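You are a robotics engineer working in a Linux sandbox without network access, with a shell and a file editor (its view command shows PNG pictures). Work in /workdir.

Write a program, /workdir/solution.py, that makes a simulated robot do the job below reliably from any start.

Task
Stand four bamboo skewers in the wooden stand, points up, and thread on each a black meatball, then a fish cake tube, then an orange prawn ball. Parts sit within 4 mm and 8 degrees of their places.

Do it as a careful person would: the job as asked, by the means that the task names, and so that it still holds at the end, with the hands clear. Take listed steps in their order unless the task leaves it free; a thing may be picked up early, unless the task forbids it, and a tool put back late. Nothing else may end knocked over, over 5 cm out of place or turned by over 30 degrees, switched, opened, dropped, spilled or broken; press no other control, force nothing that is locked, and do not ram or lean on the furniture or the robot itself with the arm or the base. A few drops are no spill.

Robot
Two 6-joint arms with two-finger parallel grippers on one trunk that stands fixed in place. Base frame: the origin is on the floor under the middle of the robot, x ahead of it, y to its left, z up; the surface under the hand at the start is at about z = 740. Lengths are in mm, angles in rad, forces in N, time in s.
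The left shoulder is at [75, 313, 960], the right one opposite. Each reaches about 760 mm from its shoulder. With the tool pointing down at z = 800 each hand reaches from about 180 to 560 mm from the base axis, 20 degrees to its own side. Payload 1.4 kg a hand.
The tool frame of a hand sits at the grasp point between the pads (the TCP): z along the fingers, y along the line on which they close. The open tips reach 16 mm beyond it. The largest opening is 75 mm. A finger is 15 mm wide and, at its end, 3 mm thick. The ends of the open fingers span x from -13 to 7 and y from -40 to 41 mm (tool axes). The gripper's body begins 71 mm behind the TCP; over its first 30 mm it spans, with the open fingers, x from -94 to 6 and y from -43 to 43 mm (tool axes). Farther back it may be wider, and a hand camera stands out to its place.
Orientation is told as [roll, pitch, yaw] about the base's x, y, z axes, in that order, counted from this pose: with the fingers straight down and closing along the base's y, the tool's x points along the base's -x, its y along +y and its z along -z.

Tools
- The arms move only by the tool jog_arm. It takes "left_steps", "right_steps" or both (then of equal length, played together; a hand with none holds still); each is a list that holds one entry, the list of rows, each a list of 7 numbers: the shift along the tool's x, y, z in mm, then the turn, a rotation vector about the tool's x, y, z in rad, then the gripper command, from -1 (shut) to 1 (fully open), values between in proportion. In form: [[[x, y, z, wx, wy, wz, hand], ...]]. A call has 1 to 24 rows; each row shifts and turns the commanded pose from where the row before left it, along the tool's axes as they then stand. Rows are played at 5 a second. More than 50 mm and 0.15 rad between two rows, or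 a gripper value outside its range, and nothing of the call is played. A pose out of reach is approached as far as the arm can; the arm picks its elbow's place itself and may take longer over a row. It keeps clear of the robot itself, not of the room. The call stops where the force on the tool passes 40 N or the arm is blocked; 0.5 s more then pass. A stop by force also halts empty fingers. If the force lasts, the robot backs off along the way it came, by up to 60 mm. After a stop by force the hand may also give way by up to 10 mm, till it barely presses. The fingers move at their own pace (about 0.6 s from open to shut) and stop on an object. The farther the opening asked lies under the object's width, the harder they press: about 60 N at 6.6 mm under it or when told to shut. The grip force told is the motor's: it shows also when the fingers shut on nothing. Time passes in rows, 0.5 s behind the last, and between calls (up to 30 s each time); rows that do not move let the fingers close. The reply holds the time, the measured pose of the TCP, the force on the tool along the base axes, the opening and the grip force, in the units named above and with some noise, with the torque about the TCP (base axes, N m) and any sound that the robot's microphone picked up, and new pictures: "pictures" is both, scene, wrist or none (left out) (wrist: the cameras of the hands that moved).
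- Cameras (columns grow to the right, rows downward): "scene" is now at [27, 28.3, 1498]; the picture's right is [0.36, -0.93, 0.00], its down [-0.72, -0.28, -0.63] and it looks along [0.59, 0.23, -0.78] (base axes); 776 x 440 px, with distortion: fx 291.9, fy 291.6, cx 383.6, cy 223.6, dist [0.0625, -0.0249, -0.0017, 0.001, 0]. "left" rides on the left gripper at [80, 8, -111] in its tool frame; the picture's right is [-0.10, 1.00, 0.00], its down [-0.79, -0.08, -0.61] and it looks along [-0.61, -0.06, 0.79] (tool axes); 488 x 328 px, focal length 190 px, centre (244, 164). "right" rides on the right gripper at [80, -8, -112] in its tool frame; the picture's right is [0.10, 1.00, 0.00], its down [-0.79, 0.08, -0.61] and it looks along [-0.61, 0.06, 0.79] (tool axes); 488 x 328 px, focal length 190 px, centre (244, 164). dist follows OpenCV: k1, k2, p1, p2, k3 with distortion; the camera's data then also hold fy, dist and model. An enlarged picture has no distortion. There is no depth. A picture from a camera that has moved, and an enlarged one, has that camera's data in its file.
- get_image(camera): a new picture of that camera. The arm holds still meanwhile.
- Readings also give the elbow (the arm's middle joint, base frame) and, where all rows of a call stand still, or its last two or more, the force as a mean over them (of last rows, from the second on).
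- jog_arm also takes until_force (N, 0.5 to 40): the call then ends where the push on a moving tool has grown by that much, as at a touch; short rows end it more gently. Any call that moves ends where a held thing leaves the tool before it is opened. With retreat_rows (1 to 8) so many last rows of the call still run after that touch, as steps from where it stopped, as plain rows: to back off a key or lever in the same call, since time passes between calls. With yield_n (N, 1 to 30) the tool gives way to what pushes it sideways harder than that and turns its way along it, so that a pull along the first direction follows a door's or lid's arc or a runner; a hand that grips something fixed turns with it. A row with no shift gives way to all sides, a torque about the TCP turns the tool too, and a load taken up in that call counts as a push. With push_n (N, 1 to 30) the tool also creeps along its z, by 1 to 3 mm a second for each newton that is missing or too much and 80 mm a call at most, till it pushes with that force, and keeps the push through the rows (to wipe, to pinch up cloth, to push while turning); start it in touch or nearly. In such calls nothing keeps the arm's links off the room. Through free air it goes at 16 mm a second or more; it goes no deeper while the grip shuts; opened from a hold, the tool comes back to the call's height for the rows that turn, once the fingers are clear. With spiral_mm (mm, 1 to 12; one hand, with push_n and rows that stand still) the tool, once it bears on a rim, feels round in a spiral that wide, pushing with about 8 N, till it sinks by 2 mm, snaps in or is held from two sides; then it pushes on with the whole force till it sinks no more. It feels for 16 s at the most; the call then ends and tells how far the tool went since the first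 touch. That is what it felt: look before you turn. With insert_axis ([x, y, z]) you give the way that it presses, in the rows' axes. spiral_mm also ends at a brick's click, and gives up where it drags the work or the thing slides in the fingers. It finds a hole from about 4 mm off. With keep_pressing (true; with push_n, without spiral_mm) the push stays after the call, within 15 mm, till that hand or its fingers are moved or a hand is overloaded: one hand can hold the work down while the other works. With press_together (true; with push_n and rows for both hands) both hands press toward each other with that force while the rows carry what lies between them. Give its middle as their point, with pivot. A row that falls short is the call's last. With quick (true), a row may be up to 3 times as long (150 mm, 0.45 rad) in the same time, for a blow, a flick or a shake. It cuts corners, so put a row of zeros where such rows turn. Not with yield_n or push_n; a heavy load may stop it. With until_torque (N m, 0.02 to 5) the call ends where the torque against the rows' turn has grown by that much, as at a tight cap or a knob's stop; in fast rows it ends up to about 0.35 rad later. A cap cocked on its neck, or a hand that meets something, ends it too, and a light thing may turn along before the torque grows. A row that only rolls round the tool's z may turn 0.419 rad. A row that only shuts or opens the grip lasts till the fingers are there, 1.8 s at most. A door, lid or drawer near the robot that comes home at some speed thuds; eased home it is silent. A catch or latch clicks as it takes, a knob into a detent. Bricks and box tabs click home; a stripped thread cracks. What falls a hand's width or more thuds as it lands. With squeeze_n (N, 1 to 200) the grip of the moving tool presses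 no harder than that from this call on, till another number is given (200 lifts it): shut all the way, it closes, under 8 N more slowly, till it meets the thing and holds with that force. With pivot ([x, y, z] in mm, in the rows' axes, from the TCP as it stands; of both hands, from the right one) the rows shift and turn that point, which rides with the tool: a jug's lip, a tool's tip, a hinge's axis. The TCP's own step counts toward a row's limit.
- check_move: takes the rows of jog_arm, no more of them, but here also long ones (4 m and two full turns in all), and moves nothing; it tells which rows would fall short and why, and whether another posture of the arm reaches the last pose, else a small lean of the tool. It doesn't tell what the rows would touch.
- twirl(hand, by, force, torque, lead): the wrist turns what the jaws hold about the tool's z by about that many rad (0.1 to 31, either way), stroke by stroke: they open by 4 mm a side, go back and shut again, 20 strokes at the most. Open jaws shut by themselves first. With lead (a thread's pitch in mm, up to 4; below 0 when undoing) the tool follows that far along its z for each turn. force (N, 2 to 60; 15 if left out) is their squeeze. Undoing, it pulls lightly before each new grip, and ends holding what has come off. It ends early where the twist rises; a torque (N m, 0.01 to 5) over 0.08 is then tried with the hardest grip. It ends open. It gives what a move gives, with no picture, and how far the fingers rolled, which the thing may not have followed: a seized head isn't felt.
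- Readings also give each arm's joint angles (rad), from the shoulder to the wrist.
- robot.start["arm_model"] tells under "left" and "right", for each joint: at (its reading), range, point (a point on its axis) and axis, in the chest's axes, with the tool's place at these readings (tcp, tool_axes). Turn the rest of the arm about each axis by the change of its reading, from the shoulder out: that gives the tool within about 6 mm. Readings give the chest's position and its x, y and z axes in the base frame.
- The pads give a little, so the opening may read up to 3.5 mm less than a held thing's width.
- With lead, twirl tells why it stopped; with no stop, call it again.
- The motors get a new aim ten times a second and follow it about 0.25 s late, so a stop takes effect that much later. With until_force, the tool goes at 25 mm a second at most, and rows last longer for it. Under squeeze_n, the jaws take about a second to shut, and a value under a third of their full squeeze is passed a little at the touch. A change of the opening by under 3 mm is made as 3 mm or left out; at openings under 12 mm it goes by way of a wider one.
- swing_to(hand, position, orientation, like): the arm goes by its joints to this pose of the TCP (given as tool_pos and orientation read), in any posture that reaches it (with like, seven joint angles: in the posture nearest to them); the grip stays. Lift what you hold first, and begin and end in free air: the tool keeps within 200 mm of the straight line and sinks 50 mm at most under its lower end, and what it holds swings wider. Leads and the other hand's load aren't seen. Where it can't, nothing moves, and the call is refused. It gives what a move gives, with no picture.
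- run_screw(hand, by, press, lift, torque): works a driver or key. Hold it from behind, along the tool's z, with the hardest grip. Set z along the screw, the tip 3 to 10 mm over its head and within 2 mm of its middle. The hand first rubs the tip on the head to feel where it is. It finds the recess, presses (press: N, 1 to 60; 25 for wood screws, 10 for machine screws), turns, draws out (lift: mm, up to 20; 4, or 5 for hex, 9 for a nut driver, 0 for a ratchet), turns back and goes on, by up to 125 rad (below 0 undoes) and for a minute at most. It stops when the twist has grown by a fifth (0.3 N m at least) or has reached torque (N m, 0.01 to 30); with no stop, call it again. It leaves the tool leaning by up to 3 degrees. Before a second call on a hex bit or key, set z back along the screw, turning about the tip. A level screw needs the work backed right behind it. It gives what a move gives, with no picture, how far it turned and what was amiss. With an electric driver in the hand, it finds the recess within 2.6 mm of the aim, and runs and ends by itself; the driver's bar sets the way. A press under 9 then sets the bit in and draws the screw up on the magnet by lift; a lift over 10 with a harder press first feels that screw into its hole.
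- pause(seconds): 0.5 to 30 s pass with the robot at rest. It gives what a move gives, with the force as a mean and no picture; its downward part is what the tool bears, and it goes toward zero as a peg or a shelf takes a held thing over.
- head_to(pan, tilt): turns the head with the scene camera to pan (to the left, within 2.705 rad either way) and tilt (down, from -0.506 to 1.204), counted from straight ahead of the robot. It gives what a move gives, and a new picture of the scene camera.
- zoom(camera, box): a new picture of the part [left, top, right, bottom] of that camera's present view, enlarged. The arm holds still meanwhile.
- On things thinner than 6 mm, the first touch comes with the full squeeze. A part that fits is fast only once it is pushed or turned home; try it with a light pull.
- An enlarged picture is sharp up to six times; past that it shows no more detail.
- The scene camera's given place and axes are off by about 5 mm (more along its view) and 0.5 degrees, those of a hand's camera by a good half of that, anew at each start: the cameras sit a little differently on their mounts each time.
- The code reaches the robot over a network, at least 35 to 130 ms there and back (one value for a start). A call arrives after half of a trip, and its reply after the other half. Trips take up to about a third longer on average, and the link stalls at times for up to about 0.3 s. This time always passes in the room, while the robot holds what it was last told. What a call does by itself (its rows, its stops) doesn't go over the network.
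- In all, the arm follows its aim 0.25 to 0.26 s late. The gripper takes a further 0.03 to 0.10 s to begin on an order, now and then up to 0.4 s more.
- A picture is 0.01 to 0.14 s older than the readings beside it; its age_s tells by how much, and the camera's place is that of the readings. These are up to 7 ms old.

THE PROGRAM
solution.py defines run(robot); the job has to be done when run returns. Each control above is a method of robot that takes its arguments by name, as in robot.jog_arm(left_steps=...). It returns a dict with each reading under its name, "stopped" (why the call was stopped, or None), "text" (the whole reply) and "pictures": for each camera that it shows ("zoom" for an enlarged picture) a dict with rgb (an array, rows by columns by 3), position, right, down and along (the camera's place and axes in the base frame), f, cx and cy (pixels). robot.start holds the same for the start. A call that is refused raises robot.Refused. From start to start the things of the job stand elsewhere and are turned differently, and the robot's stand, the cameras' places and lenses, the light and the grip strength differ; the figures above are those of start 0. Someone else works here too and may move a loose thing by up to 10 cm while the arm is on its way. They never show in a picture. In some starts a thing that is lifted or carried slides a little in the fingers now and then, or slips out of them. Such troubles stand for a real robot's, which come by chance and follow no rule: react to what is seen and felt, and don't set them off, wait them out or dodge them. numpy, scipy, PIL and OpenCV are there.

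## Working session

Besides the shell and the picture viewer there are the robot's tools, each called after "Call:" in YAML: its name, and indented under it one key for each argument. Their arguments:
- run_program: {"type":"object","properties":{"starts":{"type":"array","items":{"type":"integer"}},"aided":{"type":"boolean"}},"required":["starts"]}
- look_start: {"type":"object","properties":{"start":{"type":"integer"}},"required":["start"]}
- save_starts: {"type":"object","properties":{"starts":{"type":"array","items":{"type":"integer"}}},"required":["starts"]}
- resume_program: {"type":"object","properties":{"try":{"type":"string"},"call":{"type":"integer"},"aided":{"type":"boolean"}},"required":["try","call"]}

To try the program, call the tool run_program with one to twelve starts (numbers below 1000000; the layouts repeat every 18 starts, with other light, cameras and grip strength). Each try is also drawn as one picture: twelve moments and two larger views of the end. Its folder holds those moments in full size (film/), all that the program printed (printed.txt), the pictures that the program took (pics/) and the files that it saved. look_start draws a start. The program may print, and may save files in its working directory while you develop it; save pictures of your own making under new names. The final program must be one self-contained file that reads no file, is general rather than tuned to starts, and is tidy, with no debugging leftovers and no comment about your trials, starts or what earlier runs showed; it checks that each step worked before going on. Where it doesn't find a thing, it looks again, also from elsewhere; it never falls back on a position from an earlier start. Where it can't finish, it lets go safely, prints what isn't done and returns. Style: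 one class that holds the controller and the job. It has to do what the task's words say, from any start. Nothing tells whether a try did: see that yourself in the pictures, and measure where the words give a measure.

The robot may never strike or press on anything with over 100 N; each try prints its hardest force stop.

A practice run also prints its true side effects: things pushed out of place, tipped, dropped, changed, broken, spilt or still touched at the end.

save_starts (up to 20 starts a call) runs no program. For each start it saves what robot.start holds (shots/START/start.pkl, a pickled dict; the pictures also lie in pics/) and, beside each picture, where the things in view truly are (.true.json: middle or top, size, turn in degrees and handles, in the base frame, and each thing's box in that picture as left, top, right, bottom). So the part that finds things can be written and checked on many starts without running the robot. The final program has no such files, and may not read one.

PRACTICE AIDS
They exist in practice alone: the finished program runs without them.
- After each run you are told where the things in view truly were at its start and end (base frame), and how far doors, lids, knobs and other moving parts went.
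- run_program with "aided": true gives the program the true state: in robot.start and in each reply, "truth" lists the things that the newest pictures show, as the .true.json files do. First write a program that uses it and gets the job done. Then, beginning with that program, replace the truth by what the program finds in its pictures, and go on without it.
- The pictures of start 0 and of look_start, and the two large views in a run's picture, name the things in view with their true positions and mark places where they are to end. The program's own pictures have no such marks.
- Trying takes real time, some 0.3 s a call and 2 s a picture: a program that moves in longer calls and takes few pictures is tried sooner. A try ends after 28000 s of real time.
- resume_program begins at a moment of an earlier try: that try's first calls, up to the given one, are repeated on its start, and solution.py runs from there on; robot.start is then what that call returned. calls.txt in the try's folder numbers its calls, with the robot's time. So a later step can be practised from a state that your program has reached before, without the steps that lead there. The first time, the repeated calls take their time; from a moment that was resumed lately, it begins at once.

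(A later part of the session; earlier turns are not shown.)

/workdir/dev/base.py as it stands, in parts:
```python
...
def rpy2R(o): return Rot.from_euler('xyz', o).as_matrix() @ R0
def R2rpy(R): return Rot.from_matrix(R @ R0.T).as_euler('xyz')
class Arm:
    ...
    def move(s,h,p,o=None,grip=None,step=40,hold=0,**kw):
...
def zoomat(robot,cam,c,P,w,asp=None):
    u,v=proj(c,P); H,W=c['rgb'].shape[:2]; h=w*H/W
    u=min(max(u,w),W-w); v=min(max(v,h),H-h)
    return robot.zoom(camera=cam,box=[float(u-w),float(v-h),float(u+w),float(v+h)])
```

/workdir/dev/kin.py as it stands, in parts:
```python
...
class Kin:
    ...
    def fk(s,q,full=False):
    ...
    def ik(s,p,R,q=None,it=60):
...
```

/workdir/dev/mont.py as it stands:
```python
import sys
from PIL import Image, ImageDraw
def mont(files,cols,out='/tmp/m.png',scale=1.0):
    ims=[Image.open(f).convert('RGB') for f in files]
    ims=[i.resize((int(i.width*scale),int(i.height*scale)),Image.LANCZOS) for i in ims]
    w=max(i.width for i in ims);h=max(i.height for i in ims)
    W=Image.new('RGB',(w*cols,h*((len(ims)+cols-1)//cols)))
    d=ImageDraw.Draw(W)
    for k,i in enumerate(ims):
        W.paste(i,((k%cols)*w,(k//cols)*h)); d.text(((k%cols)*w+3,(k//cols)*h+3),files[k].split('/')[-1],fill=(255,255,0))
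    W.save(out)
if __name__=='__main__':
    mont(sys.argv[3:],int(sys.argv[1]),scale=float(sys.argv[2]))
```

```bash
cd /workdir/runs/004_start1/pics; ls *.png; python3 /workdir/dev/mont.py 2 1 $(ls *zoom.png) $(ls *right.png | tail -2)
```

```text
000_left.png
000_right.png
000_scene.png
002_scene.png
003_zoom.png
004_zoom.png
008_zoom.png
011_right.png
011_scene.png
012_zoom.png
013_right.png
013_scene.png
014_zoom.png
015_left.png
016_zoom.png
```

View /tmp/m.png

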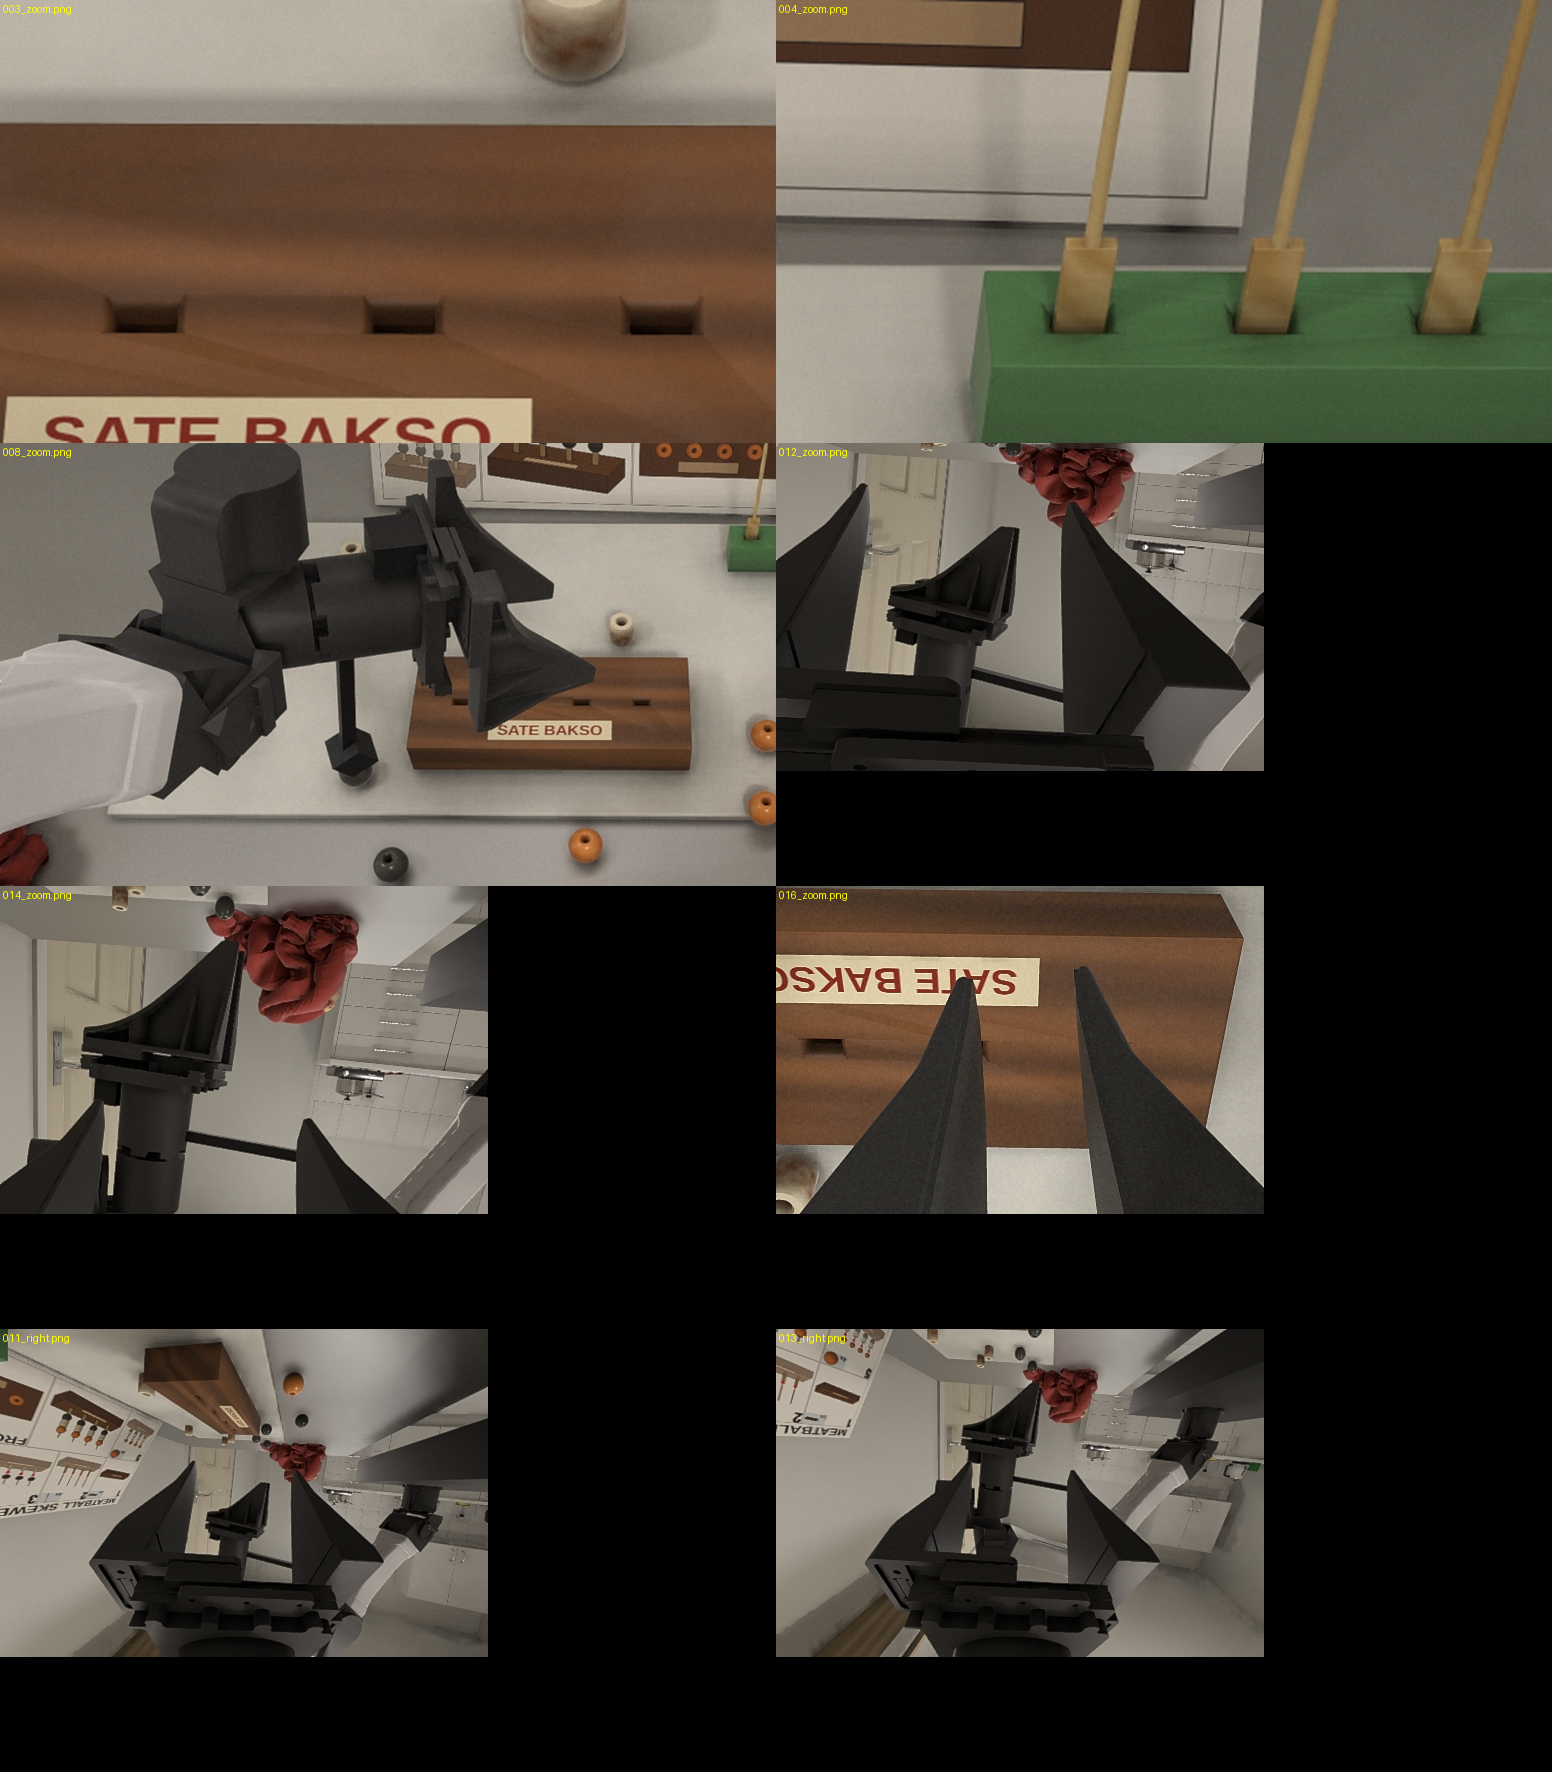

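```bash
cd /workdir; cat dev/base.py dev/kin.py > solution.py; cat >> solution.py <<'E'
def run(robot):
    a=Arm(robot); rng=np.random.default_rng(0); log=[]
    a.show=lambda h:None
    a.move('left',[270,430,1000],[0,0,0])
    r=robot.head_to(pan=0.0,tilt=0.95)
    c=r['pictures']['scene']; pics=[('scene',None,c)]
    for P,w in [((477,60,788),66),((662,-180,830),66),((780,60,900),130),((552,60,750),200)]:
        pics.append(('scene',None,zoomat(robot,'scene',c,P,w)['pictures']['zoom']))
    def rec(h,tag):
        L=a.last
        log.append(dict(h=h,tag=tag,cmd=a.cmd[h],**{k:v for k,v in L.items() if k!='pictures'}))
        if 'pictures' in L and h in L['pictures']: pics.append((h,len(log)-1,L['pictures'][h]))
    for h,sg in (('right',-1),('left',1)):
        K=Kin(robot.start,h)
        a.move(h,[400,sg*200,980],[0,-0.5,-sg*0.3]); rec(h,'go')
        n=0
        while n<26:
            p=np.array([rng.uniform(330,600),rng.uniform(-150,280),rng.uniform(860,960)])
            if p[1]*sg<-80: continue
            az=np.arctan2(p[1]-sg*300,p[0]-60)
            o=[rng.normal()*0.1,-rng.uniform(0,0.9),az+rng.normal()*0.3]
            R=rpy2R(o); q,e,m=K.ik(p,R,np.array([az*-sg,0.6,1.3,0.8,1.57,0]))
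            if e>0.1 or m.min()<0.15 or q[2]<0.5: continue
            cam=p+R@np.array([80,0,-111]); d=R.T@(np.array([477,60,788])-cam); d/=np.linalg.norm(d)
            if d@np.array([-0.61,0,0.79])<0.72 or d@np.array([-0.79,0,-0.61])>-0.1: continue
            a.move(h,p,o,hold=2,pictures='wrist'); rec(h,'view'); n+=1
        p=np.array([470,sg*60+30,930.]);o=[0,-0.7,-sg*0.55]
        a.move(h,p,o,hold=2); rec(h,'base')
        q0,_,_=K.ik(p,rpy2R(o),np.array([0.5,0.6,1.3,0.8,1.57,0]))
        for j in range(6):
            amp=[0.02,0.02,0.02,0.05,0.05,0.05][j]
            for i,f in enumerate([2,1,0.75,0.5,0.25,0,-0.25,-0.5,-0.75,-1,-1.1,-1.2,-1.3,-2,0,0.5,1,1.1,1.2,0]):
                q=q0.copy(); q[j]+=f*amp; pp,R=K.fk(q)
                a.move(h,pp,R2rpy(R),**({'pictures':'wrist'} if i in (0,9,13,16) and h=='right' else {})); rec(h,('j',j,f*amp))
        a.move(h,[400,sg*200,980],[0,-0.5,-sg*0.3])
        a.move(h,[270,sg*430,1000],[0,0,0])
    pickle.dump((robot.start,log,pics),open('data.pkl','wb'))
E
```

```text
(no output)
```

Call:
run_program:
  starts: [1,2]

```text
start 1: the program ran to its end; ended at 315 s after 306 calls; force stops 0; side effects: none; picture: runs/005_start1/film.png
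truly, at the start (base frame, mm): bamboo skewer middle [662.0, -120.0, 834.0], turned -90.0 degrees; pierced meatball middle [348.0, 182.0, 752.0], turned -48.0 degrees; fish cake tube middle [654.0, 257.0, 763.0], turned -133.0 degrees; pierced prawn ball middle [365.0, 30.0, 752.0], turned 15.0 degrees; bamboo skewer middle [662.0, -160.0, 834.0], turned -90.0 degrees; pierced prawn ball middle [460.0, -120.0, 762.0], turned 24.0 degrees; bamboo skewer middle [662.0, -200.0, 834.0], turned -90.0 degrees; pierced meatball middle [426.0, 220.0, 762.0], turned -73.0 degrees; fish cake tube middle [569.0, 2.0, 763.0], turned -171.0 degrees; pierced prawn ball middle [393.0, -113.0, 762.0], turned -76.0 degrees; bamboo skewer middle [662.0, -240.0, 834.0], turned -90.0 degrees; pierced meatball middle [449.0, 400.0, 762.0], turned 172.0 degrees; fish cake tube middle [592.0, 384.0, 763.0], turned -6.0 degrees; pierced prawn ball middle [354.0, -202.0, 752.0], turned 120.0 degrees; skewer stand middle [477.0, 60.0, 769.0], turned -90.0 degrees; white work board middle [552.0, 60.0, 763.0], turned -90.0 degrees
truly, at the end (base frame, mm): bamboo skewer middle [662.0, -120.0, 834.0], turned -90.0 degrees; pierced meatball middle [348.0, 182.0, 752.0], turned -48.0 degrees; fish cake tube middle [654.0, 257.0, 763.0], turned -133.0 degrees; pierced prawn ball middle [365.0, 30.0, 752.0], turned 15.0 degrees; bamboo skewer middle [662.0, -160.0, 834.0], turned -90.0 degrees; pierced meatball middle [471.0, 327.0, 762.0], turned -94.0 degrees; fish cake tube middle [550.0, 329.0, 763.0], turned 179.0 degrees; pierced prawn ball middle [460.0, -120.0, 762.0], turned 24.0 degrees; bamboo skewer middle [662.0, -200.0, 834.0], turned -90.0 degrees; pierced meatball middle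 [426.0, 220.0, 762.0], turned -73.0 degrees; fish cake tube middle [569.0, 2.0, 763.0], turned -171.0 degrees; pierced prawn ball middle [393.0, -113.0, 762.0], turned -76.0 degrees; bamboo skewer middle [662.0, -240.0, 834.0], turned -90.0 degrees; pierced meatball middle [449.0, 400.0, 762.0], turned 172.0 degrees; fish cake tube middle [592.0, 384.0, 763.0], turned -6.0 degrees; pierced prawn ball middle [354.0, -202.0, 752.0], turned 120.0 degrees

start 2: the program ran to its end; ended at 322 s after 306 calls; force stops 0; side effects: none; picture: runs/005_start2/film.png
truly, at the start (base frame, mm): bamboo skewer middle [662.0, -120.0, 834.0], turned -90.0 degrees; pierced meatball middle [445.0, 352.0, 762.0], turned 175.0 degrees; fish cake tube middle [691.0, 28.0, 763.0], turned 139.0 degrees; pierced prawn ball middle [357.0, 30.0, 752.0], turned 140.0 degrees; bamboo skewer middle [662.0, -160.0, 834.0], turned -90.0 degrees; pierced meatball middle [513.0, 363.0, 762.0], turned -65.0 degrees; pierced prawn ball middle [352.0, -32.0, 752.0], turned 121.0 degrees; bamboo skewer middle [662.0, -200.0, 834.0], turned -90.0 degrees; pierced meatball middle [353.0, 280.0, 752.0], turned -171.0 degrees; fish cake tube middle [688.0, 138.0, 763.0], turned -49.0 degrees; pierced prawn ball middle [472.0, -169.0, 762.0], turned -26.0 degrees; bamboo skewer middle [662.0, -240.0, 834.0], turned -90.0 degrees; pierced meatball middle [373.0, 154.0, 752.0], turned -106.0 degrees; fish cake tube middle [676.0, 314.0, 763.0], turned -105.0 degrees; pierced prawn ball middle [395.0, -219.0, 762.0], turned 7.0 degrees; skewer stand middle [477.0, 60.0, 769.0], turned -90.0 degrees
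truly, at the end (base frame, mm): bamboo skewer middle [662.0, -120.0, 834.0], turned -90.0 degrees; pierced meatball middle [445.0, 352.0, 762.0], turned 175.0 degrees; fish cake tube middle [691.0, 28.0, 763.0], turned 139.0 degrees; pierced prawn ball middle [357.0, 30.0, 752.0], turned 140.0 degrees; bamboo skewer middle [662.0, -160.0, 834.0], turned -90.0 degrees; pierced meatball middle [513.0, 363.0, 762.0], turned -65.0 degrees; fish cake tube middle [546.0, 319.0, 763.0], turned -84.0 degrees; pierced prawn ball middle [352.0, -32.0, 752.0], turned 121.0 degrees; bamboo skewer middle [662.0, -200.0, 834.0], turned -90.0 degrees; pierced meatball middle [353.0, 280.0, 752.0], turned -171.0 degrees; fish cake tube middle [688.0, 138.0, 763.0], turned -49.0 degrees; pierced prawn ball middle [472.0, -169.0, 762.0], turned -26.0 degrees; bamboo skewer middle [662.0, -240.0, 834.0], turned -90.0 degrees; pierced meatball middle [373.0, 154.0, 752.0], turned -106.0 degrees; fish cake tube middle [676.0, 314.0, 763.0], turned -105.0 degrees; pierced prawn ball middle [395.0, -219.0, 762.0], turned 7.0 degrees
```

```bash
cd /workdir; ls runs/005_start1 | head; python3 -c "import matplotlib; print(matplotlib.__version__)"; cat > /tmp/j.py <<'E'
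import sys; sys.path.insert(0,'/workdir/dev')
from kin import *
import pickle
np.set_printoptions(precision=1,suppress=True,linewidth=220)
for run in ['005_start1','005_start2']:
  st,log,pics=pickle.load(open(f'/workdir/runs/{run}/data.pkl','rb'))
  for h in ['right','left']:
    K=Kin(st,h); L=[l for l in log if l['h']==h]
    E=[];FK=[]
    for l in L:
        q=np.array(l[h+'_joint angles'])[J]; qc,_,_=K.ik(*l['cmd'],q)
        qm,_,_=K.ik(np.array(l[h+'_tool_pos']),rpy2R(l[h+'_orientation']),q)
        l['q']=q;l['qc']=qc;l['qm']=qm
        FK.append(K.fk(q)[0]-l[h+'_tool_pos'])
    print(run,h,'fk err',np.mean(FK,0),np.std(FK,0))
    V=np.array([l['qc']-l['q'] for l in L if l['tag']=='view'])*1000
    print('views cmd-q mean',V.mean(0),'max',V.max(0),'min',V.min(0))
    if run=='005_start1' and h=='right':
      for j in range(6):
        S=[l for l in L if l['tag'][0]=='j' and l['tag'][1]==j]
        q0=S[-1]['qc']
        print(' j',j,'cmd',np.array([(l['qc']-q0)[j] for l in S])*1000)
        print('     got',np.array([(l['q']-q0)[j] for l in S])*1000)
        print('     others ptp',np.ptp([l['q'] for l in S],axis=0)*1000)
E
python3 /tmp/j.py
```

```text
calls.txt
data.pkl
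film
film.png
pics
printed.txt
solution.py
005_start1 right fk err [-0.2  0.1 -0.2] [0.3 0.3 0.4]
views cmd-q mean [ 3.3 -0.5 -5.1  4.8  1.2  0.2] max [12.8 22.6 18.9 23.2 16.1 17.5] min [-11.5 -27.8 -29.5 -16.  -13.1 -13.2]
 j 0 cmd [ 40.  20.  15.  10.   5.   0.  -5. -10. -15. -20. -22. -24. -26. -40.   0.  10.  20.  22.  24.   0.]
     got [ 30.4  21.4  12.4  11.4   5.4   0.4  -2.6  -9.6 -11.6 -20.6 -22.6 -23.6 -25.6 -37.6  -9.6  -1.6   9.4  12.4  14.4   0.4]
     others ptp [68.  2.  5.  5. 12.  3.]
 j 1 cmd [ 40.  20.  15.  10.   5.  -0.  -5. -10. -15. -20. -22. -24. -26. -40.  -0.  10.  20.  22.  24.   0.]
     got [ 19.4  17.4  17.4  17.4  17.4  17.4  13.4   5.4   5.4  -3.6  -3.6  -3.6  -5.6 -19.6 -19.6  -5.6   3.4   5.4   5.4   5.4]
     others ptp [ 1. 39. 12. 12.  3.  2.]
 j 2 cmd [ 40.  20.  15.  10.   5.  -0.  -5. -10. -15. -20. -22. -24. -26. -40.  -0.  10.  20.  22.  24.   0.]
     got [ 24.7  24.7  24.7  19.7  15.7   6.7   6.7  -0.3  -1.3 -12.3 -12.3 -12.3 -19.3 -29.3  -5.3   1.7  17.7  17.7  20.7   8.7]
     others ptp [ 3.  2. 54. 10.  2.  2.]
 j 3 cmd [ 100.    50.    37.5   25.    12.5    0.   -12.5  -25.   -37.5  -50.   -55.   -60.   -65.  -100.    -0.    25.    50.    55.    60.     0. ]
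     got [ 85.1  66.1  51.1  40.1  30.1  16.1   2.1  -8.9 -22.9 -37.9 -37.9 -46.9 -48.9 -88.9  -8.9  10.1  38.1  38.1  45.1  10.1]
     others ptp [  5.   2.   9. 174.   5.   5.]
 j 4 cmd [ 100.    50.    37.5   25.    12.5    0.   -12.5  -25.   -37.5  -50.   -55.   -60.   -65.  -100.     0.    25.    50.    55.    60.     0. ]
     got [ 92.9  59.9  41.9  31.9  22.9  -0.1  -8.1 -19.1 -35.1 -43.1 -47.1 -52.1 -63.1 -96.1 -10.1  11.9  43.9  41.9  50.9  -0.1]
     others ptp [  3.   2.   4.   7. 189.   2.]
 j 5 cmd [ 100.    50.    37.5   25.    12.5    0.   -12.5  -25.   -37.5  -50.   -55.   -60.   -65.  -100.    -0.    25.    50.    55.    60.     0. ]
     got [ 97.2  60.2  46.2  34.2  20.2   6.2  -7.8 -18.8 -31.8 -37.8 -44.8 -49.8 -56.8 -94.8 -11.8  15.2  41.2  43.2  46.2   6.2]
     others ptp [  3.   2.   2.   2.   5. 192.]
005_start1 left fk err [-0.2 -0.   0.1] [0.2 0.3 0.3]
views cmd-q mean [ 1.3  0.7 -2.4  3.8  1.6  3. ] max [ 9.7 29.4 30.8 20.5 13.4 12.7] min [ -7.7 -27.9 -28.5 -26.1  -9.8 -10.3]
005_start2 right fk err [ 0.1 -0.1  0. ] [0.3 0.3 0.4]
views cmd-q mean [ 0.1  2.2 -8.4  6.7 -1.  -0.5] max [ 6.8 40.1 14.  32.1 15.4 13.3] min [ -9.6 -18.7 -61.6  -7.7 -12.4 -10.1]
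005_start2 left fk err [ 0.  -0.2  0.1] [0.3 0.3 0.3]
views cmd-q mean [ 0.4 -1.5 -2.5  6.4  1.5 -0.4] max [10.2 28.9 20.3 30.  11.3 10.4] min [ -9.3 -26.1 -39.3 -14.6  -9.9 -10.4]Traceback (most recent call last):
  File "<string>", line 1, in <module>
    import matplotlib; print(matplotlib.__version__)
    ^^^^^^^^^^^^^^^^^
ModuleNotFoundError: No module named 'matplotlib'
```

```bash
cd /workdir; cat > dev/vis.py <<'E'
import numpy as np, cv2
from scipy.spatial.transform import Rotation as Rot
from scipy.ndimage import map_coordinates
from scipy.optimize import least_squares
class Cam:
    def __init__(s,c):
        s.p=np.array(c['position'],float); s.R=Rot.from_matrix(np.array([c['right'],c['down'],c['along']]).T).as_matrix()
        s.f=c['f'];s.cx=c['cx'];s.cy=c['cy'];s.rgb=c['rgb']
    def copy(s):
        import copy; return copy.copy(s)
    def moved(s,x):
        c=s.copy(); c.p=s.p+x[:3]; c.R=Rot.from_rotvec(x[3:6]).as_matrix()@s.R; return c
    def proj(s,P):
        d=(np.asarray(P,float)-s.p)@s.R
        z=np.where(d[...,2]>1,d[...,2],np.nan)
        return np.stack([s.cx+s.f*d[...,0]/z,s.cy+s.f*d[...,1]/z],-1)
    def ray(s,uv):
        uv=np.asarray(uv,float)
        d=np.stack([(uv[...,0]-s.cx)/s.f,(uv[...,1]-s.cy)/s.f,np.ones(uv.shape[:-1])],-1)@s.R.T
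        return d/np.linalg.norm(d,axis=-1,keepdims=True)
    def onz(s,uv,z):
        d=s.ray(uv); return s.p+d*((z-s.p[2])/d[...,2])[...,None]
def rect(x0,x1,y0,y1,z):
    P=np.array([[x0,y0,z],[x1,y0,z],[x1,y1,z],[x0,y1,z]],float)
    return [(P[i],P[(i+1)%4]) for i in range(4)]
def draw(c,segs,img=None,sc=1,col=(255,0,255)):
    if img is None: img=cv2.resize(c.rgb,None,fx=sc,fy=sc,interpolation=cv2.INTER_CUBIC)
    for a,b in segs:
        uv=c.proj(np.linspace(a,b,12)); uv=uv[np.isfinite(uv[:,0])&(np.abs(uv).max(1)<3000)]
        if len(uv)>1: cv2.polylines(img,[np.int32((uv*sc-0.5)*16)],False,col,1,cv2.LINE_AA,4)
    return img
def tile(ims,cols,out='/tmp/m.png'):
    h=max(i.shape[0] for i in ims);w=max(i.shape[1] for i in ims)
    W=np.zeros((h*((len(ims)+cols-1)//cols),w*cols,3),np.uint8)
    for k,i in enumerate(ims): W[(k//cols)*h:(k//cols)*h+i.shape[0],(k%cols)*w:(k%cols)*w+i.shape[1]]=i
    cv2.imwrite(out,W[...,::-1])
E
cat > /tmp/a.py <<'E'
import sys; sys.path.insert(0,'/workdir/dev')
from vis import *
import pickle
st,log,pics=pickle.load(open('/workdir/runs/005_start1/data.pkl','rb'))
S=rect(432,522,-55,175,788)+rect(392,712,-300,420,750)
ims=[draw(Cam(p[2]),S) for p in pics[5:11]]+[draw(Cam(p[2]),S) for p in pics[-3:]]
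tile(ims,3)
tile([draw(Cam(p[2]),S) for p in pics[1:5]],2,'/tmp/m2.png')
E
python3 /tmp/a.py
```

```text
(no output)
```

View /tmp/m.png

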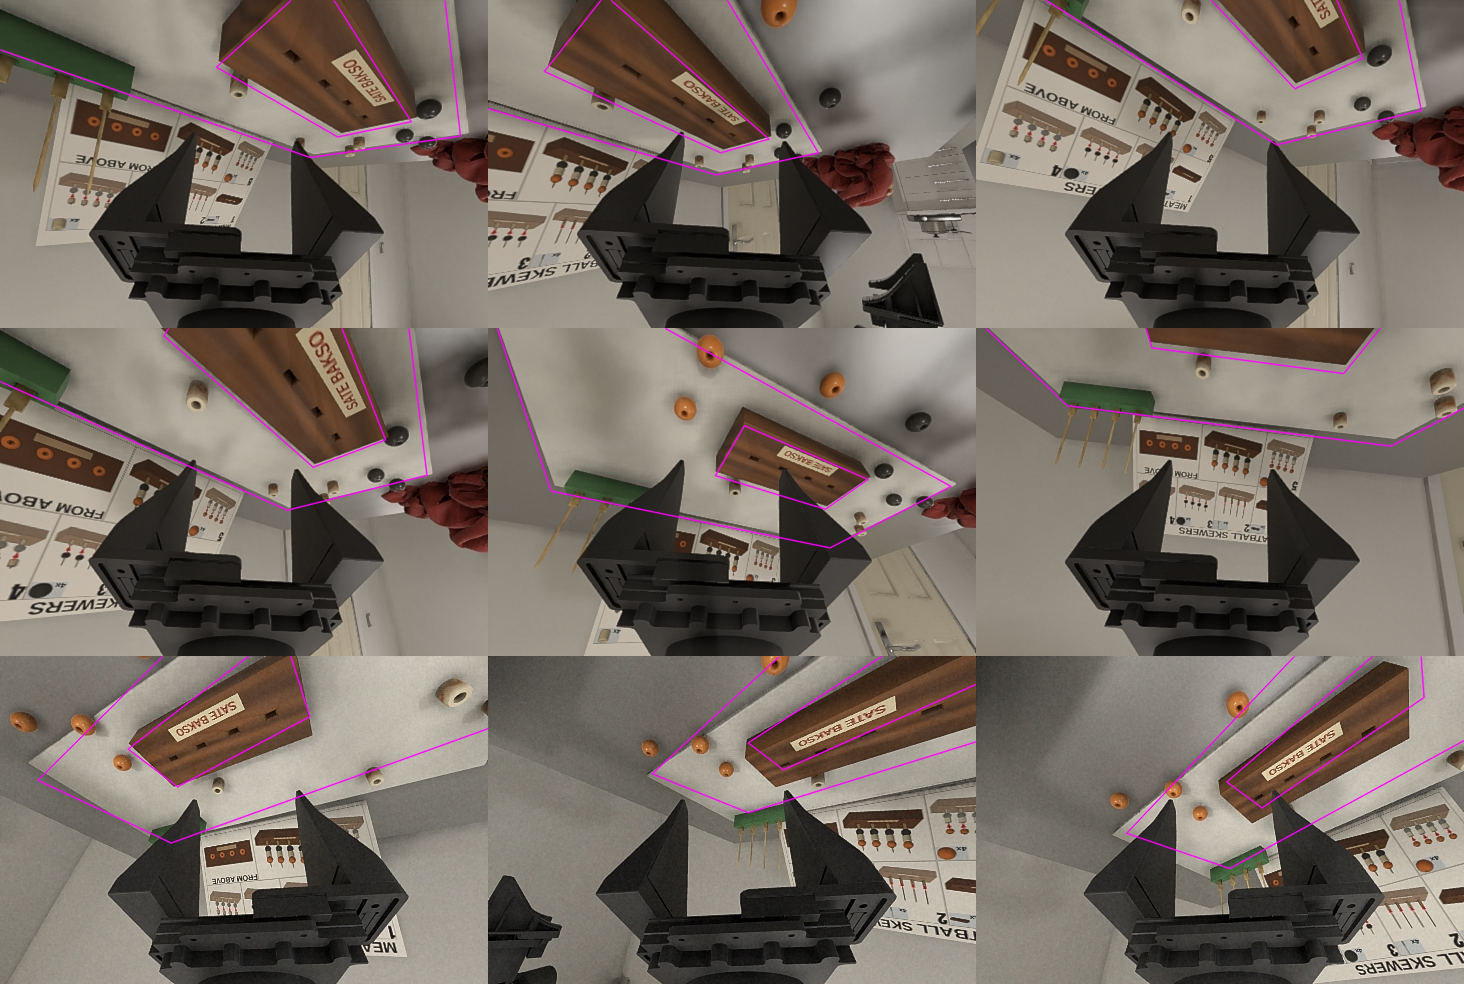

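View /tmp/m2.png

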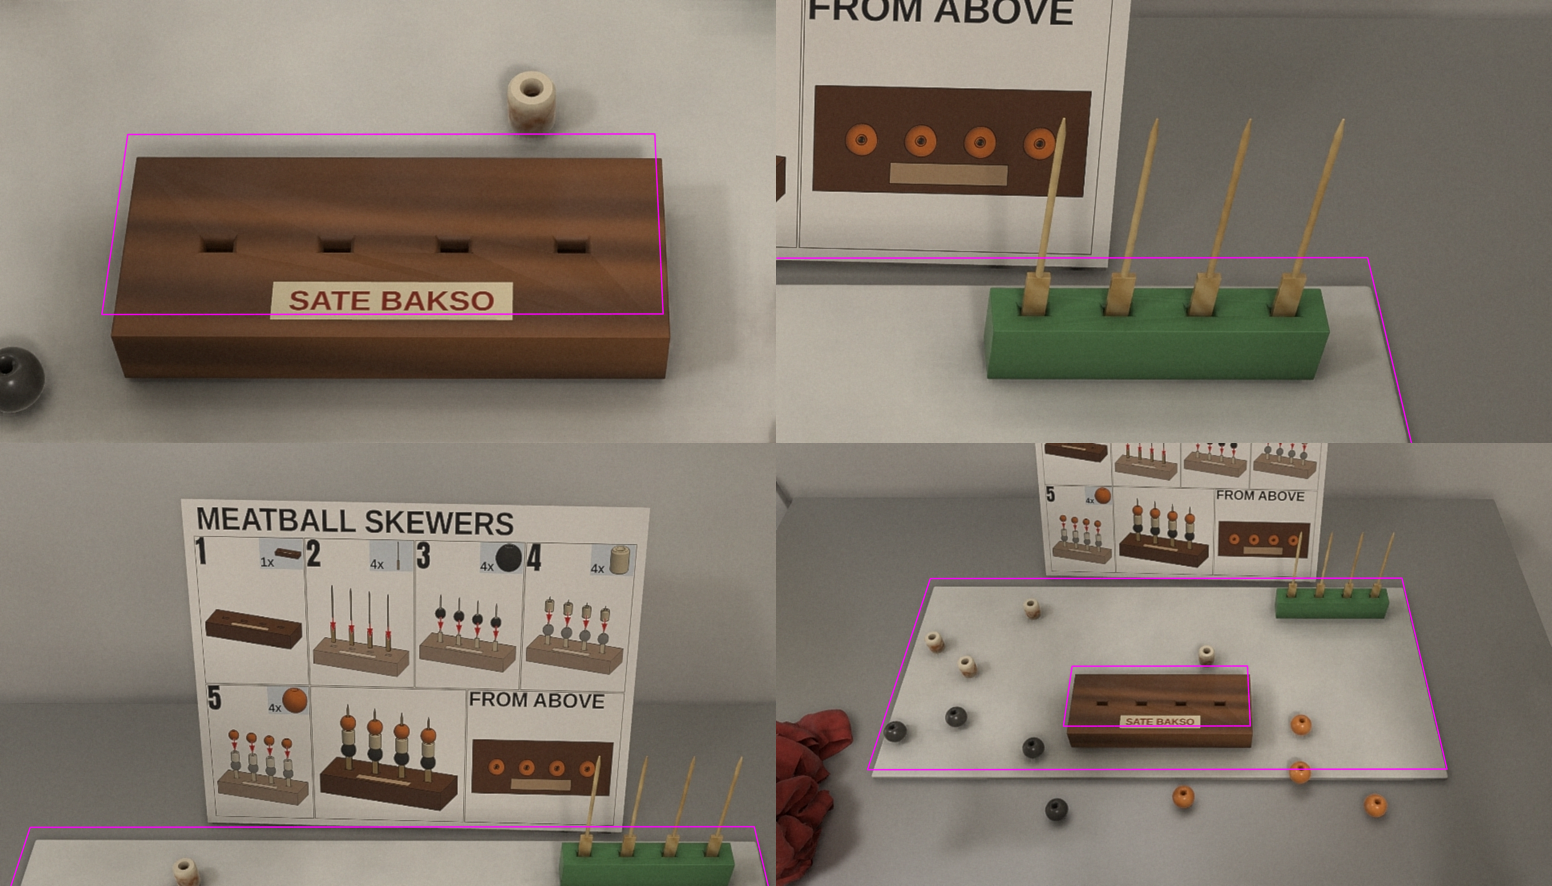

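```bash
cd /workdir; cat >> dev/vis.py <<'E'
def samples(segs,n=None,step=6.0):
    P=[];D=[]
    for a,b in segs:
        L=np.linalg.norm(b-a); k=n or max(3,int(L/step))
        t=(np.arange(k)+0.5)/k
        P.append(a+(b-a)*t[:,None]); D.append(np.tile((b-a)/L,(k,1)))
    return np.vstack(P),np.vstack(D)
def profile(img,uv,nrm,ts):
    X=(uv[:,None,0]+nrm[:,None,0]*ts-0.5).astype(np.float32);Y=(uv[:,None,1]+nrm[:,None,1]*ts-0.5).astype(np.float32)
    if img.ndim==2: return map_coordinates(img,[Y,X],order=1,mode='nearest')
    return np.stack([map_coordinates(img[...,k],[Y,X],order=1,mode='nearest') for k in range(img.shape[2])],-1)
def edge_pts(c,P,D,rng,img=None,sig=0.8,thr=4):
    """strongest colour edge within rng px of the projected samples"""
    img=cv2.GaussianBlur(c.rgb.astype(np.float32),(0,0),sig) if img is None else img
    uv=c.proj(P); t=c.proj(P+D*0.5)-uv; t/=np.linalg.norm(t,axis=1)[:,None]; n=np.c_[-t[:,1],t[:,0]]
    H,W=img.shape[:2]
    ok=np.isfinite(n[:,0])&(uv[:,0]>2)&(uv[:,0]<W-2)&(uv[:,1]>2)&(uv[:,1]<H-2)
    uv=np.nan_to_num(uv);n=np.nan_to_num(n)
    ts=np.arange(-rng-0.5,rng+0.51,0.25)
    pr=profile(img,uv,n,ts); g=pr[:,4:]-pr[:,:-4]; g=np.sqrt((g**2).sum(-1)) if g.ndim==3 else np.abs(g); tt=ts[2:-2]
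    k=g.argmax(1); ok&=(k>0)&(k<len(tt)-1)&(g.max(1)>thr); k=np.clip(k,1,len(tt)-2); i=np.arange(len(k))
    w=np.clip(g-0.6*g.max(1)[:,None],0,None)*(np.abs(tt[None]-tt[k][:,None])<1.6)
    off=(w*tt).sum(1)/(w.sum(1)+1e-9)
    return uv+n*off[:,None],n,ok
def box_sil(c,lo,hi):
    lo=np.array(lo,float);hi=np.array(hi,float);out=[]
    for ax in range(3):
        a,b=[k for k in range(3) if k!=ax]
        for sa in (0,1):
            for sb in (0,1):
                fa=c.p[a]>hi[a] if sa else c.p[a]<lo[a]; fb=c.p[b]>hi[b] if sb else c.p[b]<lo[b]
                if fa!=fb:
                    p=lo.copy();p[a]=[lo,hi][sa][a];p[b]=[lo,hi][sb][b];q=p.copy();q[ax]=hi[ax];out.append((p,q))
    return out
E
cat > /tmp/a.py <<'E'
import sys; sys.path.insert(0,'/workdir/dev')
from vis import *
import pickle
np.set_printoptions(precision=2,suppress=True,linewidth=220)
st,log,pics=pickle.load(open('/workdir/runs/005_start1/data.pkl','rb'))
C=[Cam(p[2]) for p in pics[1:5]]
pts=[(0,(522,175,788),(137,157.5)),(0,(522,-55,788),(661.5,158.5)),(0,(432,175,788),(111.5,336.5)),(0,(432,-55,788),(670,337.5)),
(3,(712,420,750),(935-776,587-443)),(3,(392,420,750),(872-776,774-443)),(3,(392,-300,750),(1447-776,775-443)),(3,(712,-300,750),(1403-776,588-443))]
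r=least_squares(lambda x:np.concatenate([C[i].moved(x).proj(P)-uv for i,P,uv in pts]+[x[:3]/8,x[3:]/0.015]),np.zeros(6));x=r.x;print(x,r.fun)
def model(g):
    c=C[0].moved(x)
    return box_sil(c,(432,-55,750),(522,175,788))
for it in range(4):
    obs=[]
    for i in (0,1,3):
        c=C[i].moved(x); segs=box_sil(c,(432,-55,750),(522,175,788))+[s for k,s in enumerate(rect(392,712,-300,420,750)) if k in(0,1,2)]
        P,D=samples(segs); uv,n,ok=edge_pts(c,P,D,3 if it else 4); obs.append((i,P[ok],uv[ok],n[ok]))
    r=least_squares(lambda x:np.concatenate([((C[i].moved(x).proj(P)-uv)*n).sum(1) for i,P,uv,n in obs]+[x[:3]/20,x[3:]/0.03]),x,loss='cauchy',f_scale=0.4);x=r.x
    print(x[:3],x[3:]*57.3,np.median(np.abs(r.fun)))
C=[c.moved(x) for c in C]
print('label',C[0].onz([(273,281.5),(513,282),(270.5,319.5),(513,320)],788.3))
print('slot mouth',C[0].onz([(199,235),(238,235),(198.5,252),(237,252),(554,236),(591,236),(554,253),(592,253)],788))
print('holder top',C[1].onz([(990-776,288),(1322-776,290),(984.5-776,331),(1329.5-776,333)],786))
print('holder bottom',C[1].onz([(988-776,378),(1314-776,379)],750))
print('tips',C[1].proj([(662,-120,908),(662,-240,908),(662,-120,808)])+[776,0])
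ims=[cv2.resize(C[0].rgb[200:290,170:380],None,fx=4,fy=4,interpolation=cv2.INTER_CUBIC),cv2.resize(C[1].rgb[250:340,200:410],None,fx=4,fy=4,interpolation=cv2.INTER_CUBIC)]
S=rect(432,522,-55,175,788)+rect(392,712,-300,420,750)
tile(ims+[draw(C[1],S),draw(C[3],S)],2)
pickle.dump(C,open('/tmp/C.pkl','wb'))
E
python3 /tmp/a.py
```

```text
[-4.2   2.99  5.02 -0.   -0.01  0.  ] [ 0.84 -0.18 -0.49 -0.17  0.28 -0.44 -0.7  -0.39 -0.16 -0.47 -0.3   2.16  0.88  2.2  -0.31 -0.55 -0.52  0.37  0.63 -0.1  -0.85  0.16]
[-6.13  4.46  2.04] [-0.17 -0.94  0.11] 0.2094385794743284
[-6.13  4.44  2.04] [-0.17 -0.94  0.11] 0.2072264860201535
[-6.13  4.44  2.04] [-0.17 -0.94  0.11] 0.2057738669244193
[-6.13  4.44  2.04] [-0.17 -0.94  0.11] 0.20575992895529746
label [[457.99 110.55 788.3 ]
 [458.     9.9  788.3 ]
 [439.59 110.14 788.3 ]
 [439.6    9.79 788.3 ]]
slot mouth [[481.29 143.97 788.  ]
 [481.33 127.34 788.  ]
 [472.72 143.32 788.  ]
 [472.76 127.   788.  ]
 [481.18  -7.45 788.  ]
 [481.22 -23.24 788.  ]
 [472.61  -7.4  788.  ]
 [472.65 -23.51 788.  ]]
holder top [[ 677.07 -100.43  786.  ]
 [ 676.3  -261.43  786.  ]
 [ 649.33  -96.05  786.  ]
 [ 648.6  -260.48  786.  ]]
holder bottom [[ 650.41 -100.96  750.  ]
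 [ 650.27 -261.3   750.  ]]
tips [[1062.83  121.09]
 [1341.04  121.83]
 [1037.67  279.94]]
```

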